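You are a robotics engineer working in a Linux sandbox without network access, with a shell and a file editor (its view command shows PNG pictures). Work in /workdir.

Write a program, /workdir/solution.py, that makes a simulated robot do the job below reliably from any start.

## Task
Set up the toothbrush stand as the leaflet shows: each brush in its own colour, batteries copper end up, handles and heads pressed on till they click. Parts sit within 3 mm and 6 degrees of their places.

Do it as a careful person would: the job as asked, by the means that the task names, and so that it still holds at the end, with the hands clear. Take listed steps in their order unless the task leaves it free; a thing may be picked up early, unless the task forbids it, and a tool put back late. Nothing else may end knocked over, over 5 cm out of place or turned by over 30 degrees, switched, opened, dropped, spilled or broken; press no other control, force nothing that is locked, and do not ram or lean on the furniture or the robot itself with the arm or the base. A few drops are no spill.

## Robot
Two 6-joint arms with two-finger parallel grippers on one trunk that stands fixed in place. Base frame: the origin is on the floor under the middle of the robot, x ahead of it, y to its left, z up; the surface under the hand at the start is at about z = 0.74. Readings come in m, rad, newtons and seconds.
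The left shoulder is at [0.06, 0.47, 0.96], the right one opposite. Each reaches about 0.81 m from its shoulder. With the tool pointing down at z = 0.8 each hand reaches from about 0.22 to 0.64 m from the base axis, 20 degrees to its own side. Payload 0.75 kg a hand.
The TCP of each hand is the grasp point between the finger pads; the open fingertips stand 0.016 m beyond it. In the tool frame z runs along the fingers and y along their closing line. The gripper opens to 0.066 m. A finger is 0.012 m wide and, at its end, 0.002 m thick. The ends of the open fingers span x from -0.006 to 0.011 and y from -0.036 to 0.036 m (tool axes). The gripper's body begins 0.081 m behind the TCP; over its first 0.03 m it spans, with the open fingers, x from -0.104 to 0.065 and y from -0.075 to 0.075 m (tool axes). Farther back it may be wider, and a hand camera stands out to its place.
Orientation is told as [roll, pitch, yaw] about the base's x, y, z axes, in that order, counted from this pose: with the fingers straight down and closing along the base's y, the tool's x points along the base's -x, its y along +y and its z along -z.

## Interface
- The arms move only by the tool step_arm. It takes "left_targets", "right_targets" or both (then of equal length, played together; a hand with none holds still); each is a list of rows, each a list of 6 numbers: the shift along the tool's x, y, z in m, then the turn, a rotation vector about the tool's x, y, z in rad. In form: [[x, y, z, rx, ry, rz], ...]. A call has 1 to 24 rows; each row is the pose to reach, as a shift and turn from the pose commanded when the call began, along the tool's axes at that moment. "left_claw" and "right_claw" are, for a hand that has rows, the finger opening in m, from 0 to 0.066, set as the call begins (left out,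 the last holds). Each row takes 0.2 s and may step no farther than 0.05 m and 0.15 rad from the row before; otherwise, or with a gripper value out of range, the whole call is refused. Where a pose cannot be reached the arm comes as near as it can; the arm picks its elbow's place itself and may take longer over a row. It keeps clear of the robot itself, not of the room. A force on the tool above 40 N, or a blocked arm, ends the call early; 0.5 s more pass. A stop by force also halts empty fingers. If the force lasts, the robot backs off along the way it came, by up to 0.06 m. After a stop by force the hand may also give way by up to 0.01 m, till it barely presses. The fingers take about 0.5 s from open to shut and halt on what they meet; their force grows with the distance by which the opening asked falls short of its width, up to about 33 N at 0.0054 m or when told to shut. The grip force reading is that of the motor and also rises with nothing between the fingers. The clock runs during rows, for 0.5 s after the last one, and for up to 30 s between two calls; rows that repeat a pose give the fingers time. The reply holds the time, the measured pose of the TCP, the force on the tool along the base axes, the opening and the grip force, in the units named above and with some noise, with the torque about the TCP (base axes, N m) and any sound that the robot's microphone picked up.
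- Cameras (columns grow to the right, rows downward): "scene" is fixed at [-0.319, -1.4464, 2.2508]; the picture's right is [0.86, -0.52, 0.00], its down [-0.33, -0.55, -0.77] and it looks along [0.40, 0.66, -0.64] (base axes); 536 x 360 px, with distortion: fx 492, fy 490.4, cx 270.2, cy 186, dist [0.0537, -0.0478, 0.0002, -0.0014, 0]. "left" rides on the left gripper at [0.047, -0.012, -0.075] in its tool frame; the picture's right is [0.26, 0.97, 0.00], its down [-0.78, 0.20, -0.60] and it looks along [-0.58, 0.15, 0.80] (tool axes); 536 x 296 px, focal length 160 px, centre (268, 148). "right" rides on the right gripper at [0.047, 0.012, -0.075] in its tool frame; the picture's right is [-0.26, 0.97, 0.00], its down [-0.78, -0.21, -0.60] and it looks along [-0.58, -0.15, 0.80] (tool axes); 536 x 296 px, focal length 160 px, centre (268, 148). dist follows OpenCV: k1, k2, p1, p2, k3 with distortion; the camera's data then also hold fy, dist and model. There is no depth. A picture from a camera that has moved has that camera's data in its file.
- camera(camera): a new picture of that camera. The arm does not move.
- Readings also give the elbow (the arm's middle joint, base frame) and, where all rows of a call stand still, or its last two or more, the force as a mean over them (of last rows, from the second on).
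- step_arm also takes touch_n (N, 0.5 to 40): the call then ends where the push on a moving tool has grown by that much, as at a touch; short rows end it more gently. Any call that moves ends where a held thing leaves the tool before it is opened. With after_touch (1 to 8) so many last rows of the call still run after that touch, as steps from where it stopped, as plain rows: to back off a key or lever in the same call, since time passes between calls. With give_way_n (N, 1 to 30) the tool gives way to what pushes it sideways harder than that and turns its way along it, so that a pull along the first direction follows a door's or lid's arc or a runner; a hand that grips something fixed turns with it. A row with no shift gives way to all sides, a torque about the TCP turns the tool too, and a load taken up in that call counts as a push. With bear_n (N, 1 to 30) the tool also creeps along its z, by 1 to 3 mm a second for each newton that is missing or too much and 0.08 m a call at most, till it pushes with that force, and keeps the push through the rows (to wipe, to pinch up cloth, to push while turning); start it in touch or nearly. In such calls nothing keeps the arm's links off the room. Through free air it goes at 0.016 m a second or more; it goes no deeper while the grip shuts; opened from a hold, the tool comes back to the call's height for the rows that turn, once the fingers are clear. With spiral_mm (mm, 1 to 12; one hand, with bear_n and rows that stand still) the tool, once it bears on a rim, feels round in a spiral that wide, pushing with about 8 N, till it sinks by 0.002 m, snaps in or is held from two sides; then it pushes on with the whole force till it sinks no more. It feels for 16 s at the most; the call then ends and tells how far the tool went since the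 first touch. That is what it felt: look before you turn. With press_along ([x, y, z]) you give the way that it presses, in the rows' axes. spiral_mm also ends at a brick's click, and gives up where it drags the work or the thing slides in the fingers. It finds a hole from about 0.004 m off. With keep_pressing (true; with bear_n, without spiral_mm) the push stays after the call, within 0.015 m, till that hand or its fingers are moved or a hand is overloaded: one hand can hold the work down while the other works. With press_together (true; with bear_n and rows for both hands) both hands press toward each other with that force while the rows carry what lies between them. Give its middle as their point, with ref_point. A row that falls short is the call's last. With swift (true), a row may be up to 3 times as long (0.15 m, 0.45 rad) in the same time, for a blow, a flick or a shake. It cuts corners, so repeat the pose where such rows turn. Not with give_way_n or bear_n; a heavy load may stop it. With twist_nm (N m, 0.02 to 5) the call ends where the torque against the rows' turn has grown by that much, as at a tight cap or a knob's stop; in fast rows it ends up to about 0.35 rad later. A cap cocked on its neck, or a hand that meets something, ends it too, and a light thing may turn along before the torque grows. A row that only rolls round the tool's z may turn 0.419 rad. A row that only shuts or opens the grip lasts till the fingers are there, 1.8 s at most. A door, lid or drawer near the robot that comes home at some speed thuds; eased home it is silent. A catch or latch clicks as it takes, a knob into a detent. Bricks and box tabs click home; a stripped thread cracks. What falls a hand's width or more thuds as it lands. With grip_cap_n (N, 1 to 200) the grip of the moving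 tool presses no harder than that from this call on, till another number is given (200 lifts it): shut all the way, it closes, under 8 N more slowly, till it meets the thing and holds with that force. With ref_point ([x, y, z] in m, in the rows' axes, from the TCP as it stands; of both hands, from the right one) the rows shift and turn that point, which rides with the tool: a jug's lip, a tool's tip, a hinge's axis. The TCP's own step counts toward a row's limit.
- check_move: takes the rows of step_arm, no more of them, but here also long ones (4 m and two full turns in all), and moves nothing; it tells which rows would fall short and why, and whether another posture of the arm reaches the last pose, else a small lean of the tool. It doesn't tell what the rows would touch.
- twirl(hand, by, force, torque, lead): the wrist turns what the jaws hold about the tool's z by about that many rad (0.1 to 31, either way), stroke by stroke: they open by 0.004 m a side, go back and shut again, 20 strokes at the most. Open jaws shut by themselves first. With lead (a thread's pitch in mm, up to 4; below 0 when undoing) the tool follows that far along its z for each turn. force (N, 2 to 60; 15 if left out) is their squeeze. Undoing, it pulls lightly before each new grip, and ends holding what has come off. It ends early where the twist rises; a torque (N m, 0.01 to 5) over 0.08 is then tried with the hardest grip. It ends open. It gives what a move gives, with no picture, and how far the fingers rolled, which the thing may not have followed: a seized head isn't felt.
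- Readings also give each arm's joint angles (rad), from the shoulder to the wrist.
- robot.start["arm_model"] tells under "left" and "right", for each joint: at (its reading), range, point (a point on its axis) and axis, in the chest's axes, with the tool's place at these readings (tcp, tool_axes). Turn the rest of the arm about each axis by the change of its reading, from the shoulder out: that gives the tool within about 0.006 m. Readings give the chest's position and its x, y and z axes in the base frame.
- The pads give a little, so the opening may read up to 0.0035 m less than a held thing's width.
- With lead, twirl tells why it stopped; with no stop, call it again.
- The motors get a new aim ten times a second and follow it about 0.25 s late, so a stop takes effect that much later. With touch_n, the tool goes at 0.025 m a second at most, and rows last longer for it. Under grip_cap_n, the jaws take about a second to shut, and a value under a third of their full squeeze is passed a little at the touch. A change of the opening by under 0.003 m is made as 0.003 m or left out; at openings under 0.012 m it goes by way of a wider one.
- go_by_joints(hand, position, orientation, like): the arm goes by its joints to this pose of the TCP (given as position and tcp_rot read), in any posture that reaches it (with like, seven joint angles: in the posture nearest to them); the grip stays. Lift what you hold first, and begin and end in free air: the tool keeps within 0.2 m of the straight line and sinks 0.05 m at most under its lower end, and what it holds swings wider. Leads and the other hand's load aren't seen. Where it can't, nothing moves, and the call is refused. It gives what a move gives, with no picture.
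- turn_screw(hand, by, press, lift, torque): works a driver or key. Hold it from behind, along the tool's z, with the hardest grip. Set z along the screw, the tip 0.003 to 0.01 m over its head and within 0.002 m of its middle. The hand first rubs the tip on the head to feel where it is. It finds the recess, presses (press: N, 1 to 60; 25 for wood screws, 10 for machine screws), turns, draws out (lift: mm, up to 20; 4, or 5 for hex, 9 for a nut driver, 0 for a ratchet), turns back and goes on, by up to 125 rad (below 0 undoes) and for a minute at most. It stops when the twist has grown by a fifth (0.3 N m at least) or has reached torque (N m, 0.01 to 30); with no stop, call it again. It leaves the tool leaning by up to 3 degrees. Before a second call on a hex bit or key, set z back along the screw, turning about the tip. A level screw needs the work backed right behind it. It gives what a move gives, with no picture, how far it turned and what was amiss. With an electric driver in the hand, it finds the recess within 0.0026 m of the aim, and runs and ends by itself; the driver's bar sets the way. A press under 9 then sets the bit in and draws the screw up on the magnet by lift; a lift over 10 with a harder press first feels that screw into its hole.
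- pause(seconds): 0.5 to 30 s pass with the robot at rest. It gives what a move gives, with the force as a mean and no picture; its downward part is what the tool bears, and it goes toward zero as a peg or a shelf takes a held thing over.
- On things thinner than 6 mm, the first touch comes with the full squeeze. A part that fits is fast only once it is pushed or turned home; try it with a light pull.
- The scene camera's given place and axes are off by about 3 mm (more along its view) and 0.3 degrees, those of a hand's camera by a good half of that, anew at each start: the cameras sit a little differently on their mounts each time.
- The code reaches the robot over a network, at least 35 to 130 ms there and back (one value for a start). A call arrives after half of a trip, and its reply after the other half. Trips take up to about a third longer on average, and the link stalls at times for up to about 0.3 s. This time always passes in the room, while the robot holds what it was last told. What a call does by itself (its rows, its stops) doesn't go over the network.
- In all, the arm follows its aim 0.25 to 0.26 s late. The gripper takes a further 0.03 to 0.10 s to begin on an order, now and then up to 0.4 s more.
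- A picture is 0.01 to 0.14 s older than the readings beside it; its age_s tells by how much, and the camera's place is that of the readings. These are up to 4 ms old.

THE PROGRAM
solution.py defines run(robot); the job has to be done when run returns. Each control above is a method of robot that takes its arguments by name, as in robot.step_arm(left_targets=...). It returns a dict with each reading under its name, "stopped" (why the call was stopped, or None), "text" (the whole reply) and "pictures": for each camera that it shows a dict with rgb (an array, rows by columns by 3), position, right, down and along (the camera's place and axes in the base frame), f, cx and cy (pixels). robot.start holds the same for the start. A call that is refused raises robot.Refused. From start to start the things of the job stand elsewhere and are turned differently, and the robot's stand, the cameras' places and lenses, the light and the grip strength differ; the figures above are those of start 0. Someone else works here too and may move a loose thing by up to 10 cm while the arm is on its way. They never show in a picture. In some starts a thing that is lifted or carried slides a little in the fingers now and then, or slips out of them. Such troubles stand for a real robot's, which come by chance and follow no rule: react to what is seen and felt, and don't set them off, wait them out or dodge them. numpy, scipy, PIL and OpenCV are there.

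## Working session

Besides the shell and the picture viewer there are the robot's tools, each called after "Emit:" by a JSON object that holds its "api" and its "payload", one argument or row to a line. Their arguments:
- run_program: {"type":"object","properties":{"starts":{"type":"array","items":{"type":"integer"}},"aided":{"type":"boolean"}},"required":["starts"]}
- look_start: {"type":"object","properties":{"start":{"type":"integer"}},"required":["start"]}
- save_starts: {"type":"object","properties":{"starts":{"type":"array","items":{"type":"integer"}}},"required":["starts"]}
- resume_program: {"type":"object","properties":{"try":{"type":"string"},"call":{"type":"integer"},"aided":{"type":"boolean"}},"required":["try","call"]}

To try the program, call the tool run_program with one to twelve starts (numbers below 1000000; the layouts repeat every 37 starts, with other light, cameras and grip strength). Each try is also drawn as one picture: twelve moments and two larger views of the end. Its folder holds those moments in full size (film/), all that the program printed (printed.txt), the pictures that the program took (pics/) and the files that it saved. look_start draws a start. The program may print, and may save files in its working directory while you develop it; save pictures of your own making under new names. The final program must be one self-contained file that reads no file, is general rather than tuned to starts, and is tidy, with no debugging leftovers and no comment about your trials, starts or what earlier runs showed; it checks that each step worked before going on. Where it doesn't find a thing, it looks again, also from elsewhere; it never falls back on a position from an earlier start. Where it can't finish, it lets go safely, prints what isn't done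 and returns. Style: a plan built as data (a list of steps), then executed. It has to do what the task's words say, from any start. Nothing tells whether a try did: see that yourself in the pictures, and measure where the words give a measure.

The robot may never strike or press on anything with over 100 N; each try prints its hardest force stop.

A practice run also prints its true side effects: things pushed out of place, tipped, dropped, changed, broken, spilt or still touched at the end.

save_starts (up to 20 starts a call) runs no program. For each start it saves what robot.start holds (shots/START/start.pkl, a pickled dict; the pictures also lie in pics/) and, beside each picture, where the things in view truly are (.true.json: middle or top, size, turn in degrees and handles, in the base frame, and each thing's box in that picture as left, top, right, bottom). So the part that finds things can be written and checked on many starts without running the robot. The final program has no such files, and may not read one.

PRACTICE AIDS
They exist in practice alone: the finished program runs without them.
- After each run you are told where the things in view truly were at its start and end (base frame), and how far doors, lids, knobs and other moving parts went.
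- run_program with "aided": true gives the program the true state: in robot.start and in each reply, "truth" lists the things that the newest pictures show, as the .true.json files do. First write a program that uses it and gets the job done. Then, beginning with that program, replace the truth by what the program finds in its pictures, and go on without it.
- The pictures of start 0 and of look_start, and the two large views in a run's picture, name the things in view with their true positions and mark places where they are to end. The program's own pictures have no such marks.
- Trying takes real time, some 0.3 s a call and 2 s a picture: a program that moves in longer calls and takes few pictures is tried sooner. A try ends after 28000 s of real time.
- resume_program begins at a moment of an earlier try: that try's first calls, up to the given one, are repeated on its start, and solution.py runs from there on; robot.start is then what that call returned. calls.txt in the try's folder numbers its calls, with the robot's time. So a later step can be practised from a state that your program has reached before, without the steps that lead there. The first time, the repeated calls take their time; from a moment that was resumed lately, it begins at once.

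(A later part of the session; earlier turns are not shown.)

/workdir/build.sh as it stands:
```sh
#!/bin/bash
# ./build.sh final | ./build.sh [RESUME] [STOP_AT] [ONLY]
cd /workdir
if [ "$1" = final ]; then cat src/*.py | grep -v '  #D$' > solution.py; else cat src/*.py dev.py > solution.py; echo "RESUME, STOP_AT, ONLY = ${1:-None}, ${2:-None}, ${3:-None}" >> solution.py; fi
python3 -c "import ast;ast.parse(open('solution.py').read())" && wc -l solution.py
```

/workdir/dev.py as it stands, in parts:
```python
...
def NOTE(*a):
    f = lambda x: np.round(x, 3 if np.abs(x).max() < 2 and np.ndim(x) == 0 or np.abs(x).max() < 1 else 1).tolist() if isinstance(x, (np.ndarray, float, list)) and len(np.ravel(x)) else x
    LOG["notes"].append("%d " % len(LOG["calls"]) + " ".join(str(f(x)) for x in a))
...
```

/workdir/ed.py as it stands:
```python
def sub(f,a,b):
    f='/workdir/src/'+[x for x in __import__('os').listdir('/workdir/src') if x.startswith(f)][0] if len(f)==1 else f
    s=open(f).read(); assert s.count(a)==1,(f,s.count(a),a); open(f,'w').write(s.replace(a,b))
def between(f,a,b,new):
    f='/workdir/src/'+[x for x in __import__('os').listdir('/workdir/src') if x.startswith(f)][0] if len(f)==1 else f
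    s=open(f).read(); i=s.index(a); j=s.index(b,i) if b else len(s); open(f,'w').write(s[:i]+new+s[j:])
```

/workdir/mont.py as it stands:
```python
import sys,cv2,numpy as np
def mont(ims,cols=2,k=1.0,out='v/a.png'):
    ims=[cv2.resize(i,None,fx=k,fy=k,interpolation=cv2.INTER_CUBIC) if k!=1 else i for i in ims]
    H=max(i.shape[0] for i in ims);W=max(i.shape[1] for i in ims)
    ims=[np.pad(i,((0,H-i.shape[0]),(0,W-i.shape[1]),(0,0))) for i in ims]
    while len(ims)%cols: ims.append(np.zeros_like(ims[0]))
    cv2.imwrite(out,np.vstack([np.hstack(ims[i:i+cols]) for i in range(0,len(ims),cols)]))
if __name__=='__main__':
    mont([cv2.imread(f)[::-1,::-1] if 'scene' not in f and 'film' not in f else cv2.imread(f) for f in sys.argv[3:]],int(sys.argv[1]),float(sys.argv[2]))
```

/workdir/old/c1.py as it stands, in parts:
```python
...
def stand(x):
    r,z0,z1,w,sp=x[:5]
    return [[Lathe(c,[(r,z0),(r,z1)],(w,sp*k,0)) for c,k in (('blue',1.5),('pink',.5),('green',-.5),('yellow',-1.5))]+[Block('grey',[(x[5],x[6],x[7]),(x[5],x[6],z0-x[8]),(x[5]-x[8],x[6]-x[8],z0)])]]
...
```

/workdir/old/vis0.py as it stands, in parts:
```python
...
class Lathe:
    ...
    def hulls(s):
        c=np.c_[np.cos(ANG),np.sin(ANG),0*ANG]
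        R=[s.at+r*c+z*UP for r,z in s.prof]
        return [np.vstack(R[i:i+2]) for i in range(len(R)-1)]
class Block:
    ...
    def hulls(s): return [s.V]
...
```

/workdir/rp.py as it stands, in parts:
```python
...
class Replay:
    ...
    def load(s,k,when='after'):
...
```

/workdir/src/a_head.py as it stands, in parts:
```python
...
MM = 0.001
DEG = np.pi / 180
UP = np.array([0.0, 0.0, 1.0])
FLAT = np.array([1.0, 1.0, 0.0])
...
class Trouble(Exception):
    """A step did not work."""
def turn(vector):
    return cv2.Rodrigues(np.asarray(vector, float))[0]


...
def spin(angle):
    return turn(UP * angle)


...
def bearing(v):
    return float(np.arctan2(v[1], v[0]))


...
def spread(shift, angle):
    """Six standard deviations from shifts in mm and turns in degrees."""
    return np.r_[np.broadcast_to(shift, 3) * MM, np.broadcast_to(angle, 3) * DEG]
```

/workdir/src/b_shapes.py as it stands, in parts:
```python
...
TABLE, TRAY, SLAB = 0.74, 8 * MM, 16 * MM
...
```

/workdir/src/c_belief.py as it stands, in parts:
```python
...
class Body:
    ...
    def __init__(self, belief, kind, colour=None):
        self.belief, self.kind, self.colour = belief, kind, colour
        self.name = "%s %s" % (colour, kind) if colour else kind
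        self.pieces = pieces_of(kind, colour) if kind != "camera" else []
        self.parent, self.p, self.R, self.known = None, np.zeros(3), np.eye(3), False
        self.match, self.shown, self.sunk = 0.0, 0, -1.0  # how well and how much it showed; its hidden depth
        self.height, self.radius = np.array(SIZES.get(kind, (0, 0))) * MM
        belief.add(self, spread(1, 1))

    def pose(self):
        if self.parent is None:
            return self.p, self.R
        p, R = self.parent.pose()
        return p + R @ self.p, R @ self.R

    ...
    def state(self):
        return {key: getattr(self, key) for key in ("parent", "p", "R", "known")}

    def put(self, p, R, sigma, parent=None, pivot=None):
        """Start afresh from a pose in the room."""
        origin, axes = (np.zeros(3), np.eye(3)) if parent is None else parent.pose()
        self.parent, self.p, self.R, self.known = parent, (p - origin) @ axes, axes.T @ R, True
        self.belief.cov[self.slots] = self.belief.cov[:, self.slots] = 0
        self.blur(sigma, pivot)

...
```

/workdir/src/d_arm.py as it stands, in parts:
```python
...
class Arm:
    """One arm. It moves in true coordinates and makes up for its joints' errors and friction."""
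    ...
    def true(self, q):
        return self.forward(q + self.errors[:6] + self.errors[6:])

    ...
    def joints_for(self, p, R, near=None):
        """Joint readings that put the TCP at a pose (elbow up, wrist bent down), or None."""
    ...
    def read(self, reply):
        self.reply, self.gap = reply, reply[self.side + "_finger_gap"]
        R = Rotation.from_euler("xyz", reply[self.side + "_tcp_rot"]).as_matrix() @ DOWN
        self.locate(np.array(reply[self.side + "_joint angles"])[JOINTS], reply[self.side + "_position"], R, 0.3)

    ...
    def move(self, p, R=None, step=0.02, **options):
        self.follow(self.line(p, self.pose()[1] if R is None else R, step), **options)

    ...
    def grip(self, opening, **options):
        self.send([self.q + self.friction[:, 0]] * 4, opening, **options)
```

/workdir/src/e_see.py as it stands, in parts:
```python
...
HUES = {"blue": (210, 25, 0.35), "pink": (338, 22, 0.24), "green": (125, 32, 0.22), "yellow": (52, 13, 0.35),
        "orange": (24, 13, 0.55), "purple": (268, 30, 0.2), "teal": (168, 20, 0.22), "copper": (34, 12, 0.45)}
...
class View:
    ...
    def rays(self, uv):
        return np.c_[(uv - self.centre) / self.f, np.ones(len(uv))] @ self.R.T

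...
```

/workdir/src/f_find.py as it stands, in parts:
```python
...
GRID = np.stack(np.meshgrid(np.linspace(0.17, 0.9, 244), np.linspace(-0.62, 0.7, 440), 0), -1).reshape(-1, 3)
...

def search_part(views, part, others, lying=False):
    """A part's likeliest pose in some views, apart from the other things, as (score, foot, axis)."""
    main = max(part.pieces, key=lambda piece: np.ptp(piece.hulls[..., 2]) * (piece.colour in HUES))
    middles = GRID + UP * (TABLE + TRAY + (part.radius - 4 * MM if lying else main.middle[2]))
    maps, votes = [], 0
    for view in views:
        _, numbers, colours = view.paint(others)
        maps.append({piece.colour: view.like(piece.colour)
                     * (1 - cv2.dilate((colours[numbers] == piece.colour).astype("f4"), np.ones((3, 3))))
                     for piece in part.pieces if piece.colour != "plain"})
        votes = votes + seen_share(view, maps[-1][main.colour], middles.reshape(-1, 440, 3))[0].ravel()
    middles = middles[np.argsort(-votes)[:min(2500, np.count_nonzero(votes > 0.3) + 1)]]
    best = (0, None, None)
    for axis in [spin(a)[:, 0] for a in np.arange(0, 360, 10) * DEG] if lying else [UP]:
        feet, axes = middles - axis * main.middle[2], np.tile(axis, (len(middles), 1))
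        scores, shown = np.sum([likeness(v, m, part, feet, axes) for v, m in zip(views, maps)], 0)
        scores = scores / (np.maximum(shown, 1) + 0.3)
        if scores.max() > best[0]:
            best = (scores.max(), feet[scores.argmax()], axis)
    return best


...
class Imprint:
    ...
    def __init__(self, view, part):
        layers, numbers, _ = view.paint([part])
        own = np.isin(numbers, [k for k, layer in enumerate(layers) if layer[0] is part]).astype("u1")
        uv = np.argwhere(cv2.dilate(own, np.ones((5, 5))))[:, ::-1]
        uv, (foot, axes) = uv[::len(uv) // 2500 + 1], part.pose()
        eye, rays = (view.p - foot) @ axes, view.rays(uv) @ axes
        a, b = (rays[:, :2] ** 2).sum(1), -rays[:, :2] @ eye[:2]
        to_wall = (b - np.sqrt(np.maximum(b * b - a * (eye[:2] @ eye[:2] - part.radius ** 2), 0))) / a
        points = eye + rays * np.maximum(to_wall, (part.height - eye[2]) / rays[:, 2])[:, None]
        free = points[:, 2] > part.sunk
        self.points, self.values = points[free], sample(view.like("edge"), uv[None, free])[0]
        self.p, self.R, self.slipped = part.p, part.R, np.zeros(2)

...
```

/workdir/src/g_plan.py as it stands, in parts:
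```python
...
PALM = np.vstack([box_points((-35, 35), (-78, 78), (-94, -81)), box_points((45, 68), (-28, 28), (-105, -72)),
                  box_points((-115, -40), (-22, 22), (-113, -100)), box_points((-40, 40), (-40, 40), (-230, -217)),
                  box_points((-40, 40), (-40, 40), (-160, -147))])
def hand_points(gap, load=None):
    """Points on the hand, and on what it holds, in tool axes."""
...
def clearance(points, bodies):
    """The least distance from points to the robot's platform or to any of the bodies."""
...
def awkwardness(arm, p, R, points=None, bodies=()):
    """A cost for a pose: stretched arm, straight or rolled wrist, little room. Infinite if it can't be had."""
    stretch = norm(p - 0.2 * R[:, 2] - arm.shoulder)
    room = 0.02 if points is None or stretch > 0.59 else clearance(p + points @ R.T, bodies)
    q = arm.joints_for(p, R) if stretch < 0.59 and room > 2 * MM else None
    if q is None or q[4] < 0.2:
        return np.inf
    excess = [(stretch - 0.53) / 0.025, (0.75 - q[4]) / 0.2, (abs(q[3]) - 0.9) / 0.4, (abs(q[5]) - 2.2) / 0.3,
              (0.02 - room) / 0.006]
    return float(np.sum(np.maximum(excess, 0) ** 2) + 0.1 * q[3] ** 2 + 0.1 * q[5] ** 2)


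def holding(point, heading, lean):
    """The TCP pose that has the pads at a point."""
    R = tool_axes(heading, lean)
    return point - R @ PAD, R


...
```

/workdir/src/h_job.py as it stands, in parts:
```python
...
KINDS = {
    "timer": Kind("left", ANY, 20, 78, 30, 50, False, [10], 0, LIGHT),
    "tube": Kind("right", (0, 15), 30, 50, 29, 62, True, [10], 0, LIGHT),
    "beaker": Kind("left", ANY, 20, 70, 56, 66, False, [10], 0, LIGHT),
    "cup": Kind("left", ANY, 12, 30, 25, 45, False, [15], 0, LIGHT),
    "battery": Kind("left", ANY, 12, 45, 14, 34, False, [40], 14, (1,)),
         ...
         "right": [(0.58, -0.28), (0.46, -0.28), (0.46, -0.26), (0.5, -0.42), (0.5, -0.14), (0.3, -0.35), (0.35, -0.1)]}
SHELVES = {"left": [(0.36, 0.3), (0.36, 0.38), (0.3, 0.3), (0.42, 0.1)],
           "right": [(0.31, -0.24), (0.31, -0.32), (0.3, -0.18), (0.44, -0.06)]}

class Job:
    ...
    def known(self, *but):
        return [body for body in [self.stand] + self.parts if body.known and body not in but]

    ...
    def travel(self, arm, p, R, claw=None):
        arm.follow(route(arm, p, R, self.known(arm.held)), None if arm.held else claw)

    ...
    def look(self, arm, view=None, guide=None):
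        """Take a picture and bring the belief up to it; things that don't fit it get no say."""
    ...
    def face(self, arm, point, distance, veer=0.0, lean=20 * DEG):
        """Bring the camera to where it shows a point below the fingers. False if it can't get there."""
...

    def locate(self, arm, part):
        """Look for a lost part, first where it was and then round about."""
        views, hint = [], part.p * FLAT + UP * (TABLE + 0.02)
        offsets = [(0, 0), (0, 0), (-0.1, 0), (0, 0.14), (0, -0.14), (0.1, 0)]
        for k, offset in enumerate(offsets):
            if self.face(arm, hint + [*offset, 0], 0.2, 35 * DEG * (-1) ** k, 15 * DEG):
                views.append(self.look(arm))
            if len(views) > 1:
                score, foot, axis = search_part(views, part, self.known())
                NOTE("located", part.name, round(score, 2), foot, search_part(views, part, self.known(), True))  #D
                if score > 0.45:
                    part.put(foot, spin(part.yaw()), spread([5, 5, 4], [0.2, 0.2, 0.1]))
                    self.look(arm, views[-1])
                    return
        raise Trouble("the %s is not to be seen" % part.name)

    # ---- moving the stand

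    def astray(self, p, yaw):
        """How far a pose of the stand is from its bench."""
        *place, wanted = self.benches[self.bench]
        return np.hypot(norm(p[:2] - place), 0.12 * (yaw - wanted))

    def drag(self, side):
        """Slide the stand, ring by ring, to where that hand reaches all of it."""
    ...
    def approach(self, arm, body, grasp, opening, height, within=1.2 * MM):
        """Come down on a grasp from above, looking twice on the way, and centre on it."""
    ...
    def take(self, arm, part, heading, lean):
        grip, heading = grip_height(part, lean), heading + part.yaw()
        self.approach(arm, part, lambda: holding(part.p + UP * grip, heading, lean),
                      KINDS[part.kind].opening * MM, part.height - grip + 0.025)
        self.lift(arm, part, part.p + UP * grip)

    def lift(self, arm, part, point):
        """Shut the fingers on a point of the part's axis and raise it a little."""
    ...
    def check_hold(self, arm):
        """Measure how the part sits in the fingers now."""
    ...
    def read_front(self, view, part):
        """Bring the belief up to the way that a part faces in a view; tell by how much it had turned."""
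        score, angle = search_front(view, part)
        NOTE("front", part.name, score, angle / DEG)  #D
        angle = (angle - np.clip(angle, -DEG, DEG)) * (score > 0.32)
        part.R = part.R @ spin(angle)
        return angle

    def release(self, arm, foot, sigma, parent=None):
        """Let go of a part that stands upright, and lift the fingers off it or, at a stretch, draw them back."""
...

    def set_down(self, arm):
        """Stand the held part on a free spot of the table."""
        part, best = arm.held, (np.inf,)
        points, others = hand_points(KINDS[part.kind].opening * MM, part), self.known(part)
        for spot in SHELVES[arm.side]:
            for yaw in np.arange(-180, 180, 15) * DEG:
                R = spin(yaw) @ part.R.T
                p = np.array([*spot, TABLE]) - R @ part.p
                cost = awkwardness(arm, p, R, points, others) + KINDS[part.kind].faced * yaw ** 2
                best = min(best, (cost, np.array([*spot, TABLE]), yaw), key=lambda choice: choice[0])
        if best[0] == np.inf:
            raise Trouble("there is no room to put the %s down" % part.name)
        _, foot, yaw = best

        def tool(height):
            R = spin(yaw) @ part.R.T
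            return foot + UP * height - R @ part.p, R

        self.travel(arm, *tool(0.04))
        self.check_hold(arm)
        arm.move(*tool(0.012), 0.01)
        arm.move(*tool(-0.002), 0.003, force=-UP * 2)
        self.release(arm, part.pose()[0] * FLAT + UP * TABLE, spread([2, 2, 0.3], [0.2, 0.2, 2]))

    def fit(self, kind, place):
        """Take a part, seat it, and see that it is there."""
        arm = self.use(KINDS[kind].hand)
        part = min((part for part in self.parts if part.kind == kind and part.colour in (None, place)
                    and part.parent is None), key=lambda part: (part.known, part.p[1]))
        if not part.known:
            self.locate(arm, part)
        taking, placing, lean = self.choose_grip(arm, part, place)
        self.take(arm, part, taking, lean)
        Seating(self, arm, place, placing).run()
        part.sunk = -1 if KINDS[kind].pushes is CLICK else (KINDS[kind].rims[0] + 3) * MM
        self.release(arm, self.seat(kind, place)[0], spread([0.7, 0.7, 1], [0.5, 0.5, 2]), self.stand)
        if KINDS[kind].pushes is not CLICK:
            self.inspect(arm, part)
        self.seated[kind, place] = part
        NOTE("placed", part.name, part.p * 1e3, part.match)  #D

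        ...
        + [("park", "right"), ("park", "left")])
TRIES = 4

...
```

View /workdir/runs/026_start100/film.png

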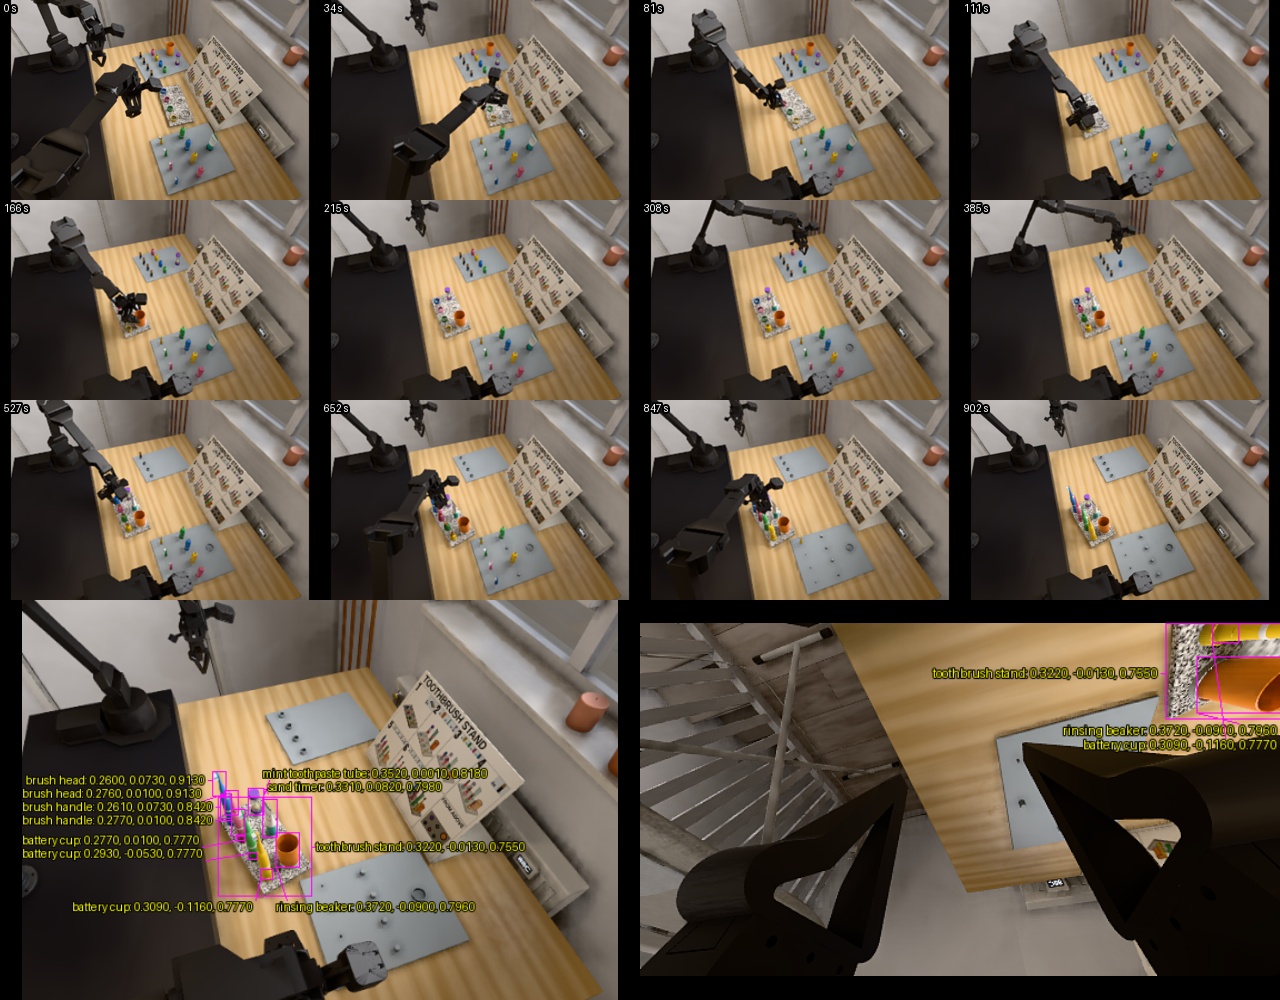

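```bash
cd /workdir && cat > z2.py <<'E'
from ed import *
sub('f','''def search_part(views, part, others, lying=False):
    """A part's likeliest pose in some views, apart from the other things, as (score, foot, axis)."""
    main = max(part.pieces, key=lambda piece: np.ptp(piece.hulls[..., 2]) * (piece.colour in HUES))
    middles = GRID + UP * (TABLE + TRAY + (part.radius - 4 * MM if lying else main.middle[2]))
''','''def search_part(views, part, others, level=TRAY, lying=False):
    """A part's likeliest pose on a level over the table, apart from the other things, as (score, foot, axis)."""
    main = max(part.pieces, key=lambda piece: np.ptp(piece.hulls[..., 2]) * (piece.colour in HUES))
    middles = GRID + UP * (TABLE + level + (part.radius if lying else main.middle[2]))
''')
between('h','    def locate(self, arm, part):','    # ---- moving the stand','''    def locate(self, arm, part):
        """Look for a lost part, standing or fallen over, first where it was and then round about."""
        views, hint = [], part.p * FLAT + UP * (TABLE + 0.02)
        offsets = [(0, 0), (0, 0), (-0.1, 0), (0, 0.14), (0, -0.14), (0.1, 0)]
        for k, offset in enumerate(offsets):
            if not self.face(arm, hint + [*offset, 0], 0.2, 35 * DEG * (-1) ** k, 15 * DEG):
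                continue
            views.append(self.look(arm))
            if len(views) < 2:
                continue
            finds = [search_part(views, part, self.known(), level, lying) for lying in (False, True) for level in (0, TRAY)]
            score, foot, axis = max(finds, key=lambda find: find[0])
            NOTE("located", part.name, np.array([f[0] for f in finds]), foot, axis)  #D
            if score > 0.4:
                part.fell |= axis[2] < 0.5
                R = turn(np.cross(UP, axis) * np.pi / 2) @ spin(part.yaw() if axis[2] else bearing(axis))
                part.put(foot, R, spread([5, 5, 3], np.array([0.2, 0.2, 0.1]) + 5 * (1 - axis[2])))
                self.look(arm, views[-1])
                return
        raise Trouble("the %s is not to be seen" % part.name)

''')
between('h','    def set_down(self, arm):','    def fit(self, kind, place):','''    def shelf(self, arm, part, foot, axes):
        """The best way to stand a part on the table, given its foot and axes in the tool's: (cost, spot, turn)."""
        points, others, best = hand_points(KINDS[part.kind].opening * MM), self.known(part), (np.inf,)
        for spot in SHELVES[arm.side]:
            spot = np.array([*spot, TABLE])
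            for yaw in np.arange(-180, 180, 15) * DEG if clearance(spot[None] + UP * 0.02, others) > 0.035 else []:
                R, cost = spin(yaw) @ axes.T, KINDS[part.kind].faced * yaw ** 2
                if cost < best[0]:
                    cost += awkwardness(arm, spot - R @ foot, R, points, others)
                    best = min(best, (cost, spot, yaw), key=lambda choice: choice[0])
        return best

    def set_down(self, arm):
        """Stand the held part on a free spot of the table."""
        part = arm.held
        cost, *place = self.shelf(arm, part, part.p, part.R)
        if cost == np.inf:
            raise Trouble("there is no room to put the %s down" % part.name)

        def tool(height):
            R = spin(place[1]) @ part.R.T
            return place[0] + UP * height - R @ part.p, R

        self.travel(arm, *tool(0.04))
        self.check_hold(arm)
        arm.move(*tool(0.012), 0.01)
        arm.move(*tool(-0.002), 0.003, force=-UP * 2)
        self.release(arm, part.pose()[0] * FLAT + UP * TABLE, spread([2, 2, 0.3], [0.2, 0.2, 2]))

    def stand_up(self, arm, part):
        """Take a fallen part aslant, so that a turn of the wrist stands it on its foot again."""
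        spec, best = KINDS[part.kind], (np.inf,)
        points, others = hand_points(spec.opening * MM), self.known(part)

        def middle():
            return part.p + part.R[:, 2] * min(spec.grip * MM, 0.65 * part.height)

        def grasp(way, slant):
            return holding(middle() + UP * max(0, 11 * MM - part.radius), bearing(way * part.R[:, 2]), -way * slant)

        for way in 1, -1:
            for slant in np.arange(20, 61, 10) * DEG:
                p, R = grasp(way, slant)
                cost = awkwardness(arm, p, R, points, others)
                if cost < best[0]:
                    best = min(best, (cost + self.shelf(arm, part, (part.p - p) @ R, R.T @ part.R)[0], way, slant))
        NOTE("stand up", part.name, np.array(best))  #D
        if best[0] == np.inf:
            raise Trouble("the %s lies where the hand can't take it" % part.name)
        self.approach(arm, part, lambda: grasp(*best[1:]), spec.opening * MM, part.radius + 0.025)
        self.lift(arm, part, middle())
        self.set_down(arm)

''')
sub('h','''            self.locate(arm, part)
        taking''','''            self.locate(arm, part)
        if part.R[2, 2] < 0.5:
            self.stand_up(arm, part)
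        taking''')
sub('c','''        self.height, self.radius =''','''        self.fell = False
        self.height, self.radius =''')
sub('g','''    q = arm.joints_for(p, R) if stretch < 0.59 and room > 2 * MM else None
''','''    low = (p + PALM @ R.T)[:, 2].min() < TABLE + TRAY + 5 * MM
    q = arm.joints_for(p, R) if stretch < 0.59 and room > 2 * MM and not low else None
''')
sub('f','''        points = eye + rays * np.maximum(to_wall, (part.height - eye[2]) / rays[:, 2])[:, None]
''','''        to_top = (part.height - eye[2]) / rays[:, 2] * (rays[:, 2] < 0)
        points = eye + rays * np.maximum(to_wall, to_top)[:, None]
''')
E
python3 z2.py && cat > z3.py <<'E'
from rp import *
import time
R=Replay('025_start53'); job=R.job
k=[i for i,sn in enumerate(R.L['snaps']) if sn['call']<=100][-1]; R.load(k)
print(job.stand.p,[(p.name,p.known,p.parent is None) for p in job.parts][:4])
class Done(Exception): pass
def ap(arm,body,grasp,*a): 
    p,Rr=grasp(); global res; res=(arm.joints_for(p,Rr),job.shelf(arm,body,(body.p-p)@Rr,Rr.T@body.R)); raise Done
job.approach=ap
np.set_printoptions(precision=2,suppress=True,linewidth=200)
for kind,spots in (('battery',[(0.45,0.25),(0.35,0.25),(0.6,0.18)]),('timer',[(0.45,0.25),(0.65,0.18)]),('head',[(0.36,-0.22),(0.48,-0.1)]),('handle',[(0.35,-0.25),(0.5,-0.1)])):
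  part=[p for p in job.parts if p.kind==kind][0]; arm=job.arms[KINDS[kind].hand]; keep=part.state()
  for s in spots:
    out=[];t=time.time()
    for a in range(0,360,30):
        axis=spin(a*DEG)[:,0]; part.parent=None; part.p=np.array([*s,TABLE+part.radius])-axis*part.height/2; part.R=turn(np.cross(UP,axis)*np.pi/2)@spin(a*DEG)
        try: job.stand_up(arm,part)
        except Done: out.append('%.0f+%.0f'%(awkwardness(arm,*arm.true(res[0])[:2]),res[1][0]))
        except Trouble: out.append('--')
    print(kind,s,*out,'%.1fs'%((time.time()-t)/12))
  part.__dict__.update(keep)
E
python3 z3.py
```

```text
[0.32637338 0.04214072 0.74002938] [('beaker', True, False), ('timer', True, False), ('tube', True, True), ('blue handle', True, True)]
battery (0.45, 0.25) 4+4 0+8 -- -- 8+4 -- -- -- -- 0+4 4+4 2+8 0.4s
battery (0.35, 0.25) 0+4 0+4 0+4 2+4 15+4 -- -- -- -- -- -- 0+4 0.5s
battery (0.6, 0.18) -- -- -- -- -- -- -- -- -- -- -- -- 0.1s
timer (0.45, 0.25) 1+7 0+3 0+13 1+0 8+0 -- -- 1+0 1+0 0+3 4+3 2+7 0.6s
timer (0.65, 0.18) -- -- -- -- -- 7+0 2+0 -- -- -- -- -- 0.1s
head (0.36, -0.22) -- -- -- -- -- 0+7 6+7 25+7 16+7 -- -- -- 0.2s
head (0.48, -0.1) -- -- -- -- -- -- -- -- -- -- -- -- 0.1s
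handle (0.35, -0.25) -- -- -- -- 2+2 2+2 11+2 29+6 12+6 -- -- -- 0.2s
handle (0.5, -0.1) -- -- -- -- -- 1+2 -- -- -- -- -- -- 0.0s
```

```bash
cd /workdir && cat > z2.py <<'E'
from ed import *
sub('h','''SHELVES = {"left": [(0.36, 0.3), (0.36, 0.38), (0.3, 0.3), (0.42, 0.1)],
           "right": [(0.31, -0.24), (0.31, -0.32), (0.3, -0.18), (0.44, -0.06)]}''','''SHELVES = {"left": [(0.36, 0.3), (0.36, 0.38), (0.3, 0.3), (0.42, 0.2), (0.48, 0.14), (0.55, 0.14)],
           "right": [(0.31, -0.24), (0.31, -0.32), (0.31, -0.42), (0.46, -0.06), (0.53, -0.06)]}''')
sub('h','''        self.take(arm, part, taking, lean)
''','''        self.take(arm, part, taking, lean)
        if part.rolled and kind in ("handle", "head"):
            part.R = part.R @ spin(120 * DEG)  # so that it is put down with another side forward
            raise Trouble("the front of the %s is not to be seen" % part.name)
''')
sub('h','part.fell |= axis[2] < 0.5','part.rolled |= axis[2] < 0.5')
sub('c','        self.fell = False\n','        self.rolled = False  # it has lain on its side, so its front may face anywhere\n')
sub('h','''        part.R = part.R @ spin(angle)
        return angle''','''        part.R, part.rolled = part.R @ spin(angle), part.rolled and score < 0.45
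        return angle''')
sub('h','TRIES = 4','TRIES = 6')
E
python3 z2.py && python3 z3.py; cat >> dev.py <<'E'
DROPS = None
_fo = Arm.follow
def _dropping_follow(self, path, claw=None, force=None, **o):
    part = self.held
    if DROPS and part and part.kind in DROPS and force is None and len(path) > 2:
        mode = DROPS[part.kind]; lift = len(path) < 6
        if (mode == 0) == lift:
            del DROPS[part.kind]; n = len(path) if lift else int(len(path) * mode)
            _fo(self, path[:n]); NOTE("TEXT forced drop", part.name, mode, part.pose()[0])
            self.grip(self.gap + 0.014); self.grip(0.0)
    return _fo(self, path, claw, force, **o)
Arm.follow = _dropping_follow
_run2 = run
def run(robot):
    global DROPS
    if os.path.exists("/workdir/DROP"):
        rng = np.random.default_rng(int(robot.start["pictures"]["left"]["rgb"].sum()))
        kinds = open("/workdir/DROP").read().split()
        DROPS = {k: rng.choice([0, 0.35, 0.5, 0.6]) for k in rng.choice(kinds[1:], int(kinds[0]), replace=False)}
    _run2(robot)
E
echo "3 timer tube beaker cup battery handle head" > DROP; ./build.sh
```

```text
[0.32637338 0.04214072 0.74002938] [('beaker', True, False), ('timer', True, False), ('tube', True, True), ('blue handle', True, True)]
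battery (0.45, 0.25) 1+1 0+1 -- -- 8+1 -- -- -- -- 0+1 1+1 2+1 0.4s
battery (0.35, 0.25) 0+1 0+1 0+1 2+1 14+1 -- -- -- -- -- -- 0+1 0.5s
battery (0.6, 0.18) -- -- -- -- -- -- -- -- -- -- -- -- 0.1s
timer (0.45, 0.25) 1+1 0+1 0+10 1+0 8+1 -- -- 1+0 1+0 0+1 1+1 2+1 0.6s
timer (0.65, 0.18) -- -- -- -- -- 7+0 2+0 -- -- -- -- -- 0.1s
head (0.36, -0.22) -- -- -- -- -- 0+7 6+7 25+7 16+7 -- -- -- 0.2s
head (0.48, -0.1) -- -- -- -- -- -- -- -- -- -- -- -- 0.1s
handle (0.35, -0.25) -- -- -- -- 2+2 1+1 11+2 29+6 14+1 -- -- -- 0.2s
handle (0.5, -0.1) -- -- -- -- -- 1+2 -- -- -- -- -- -- 0.0s
1632 solution.py
```

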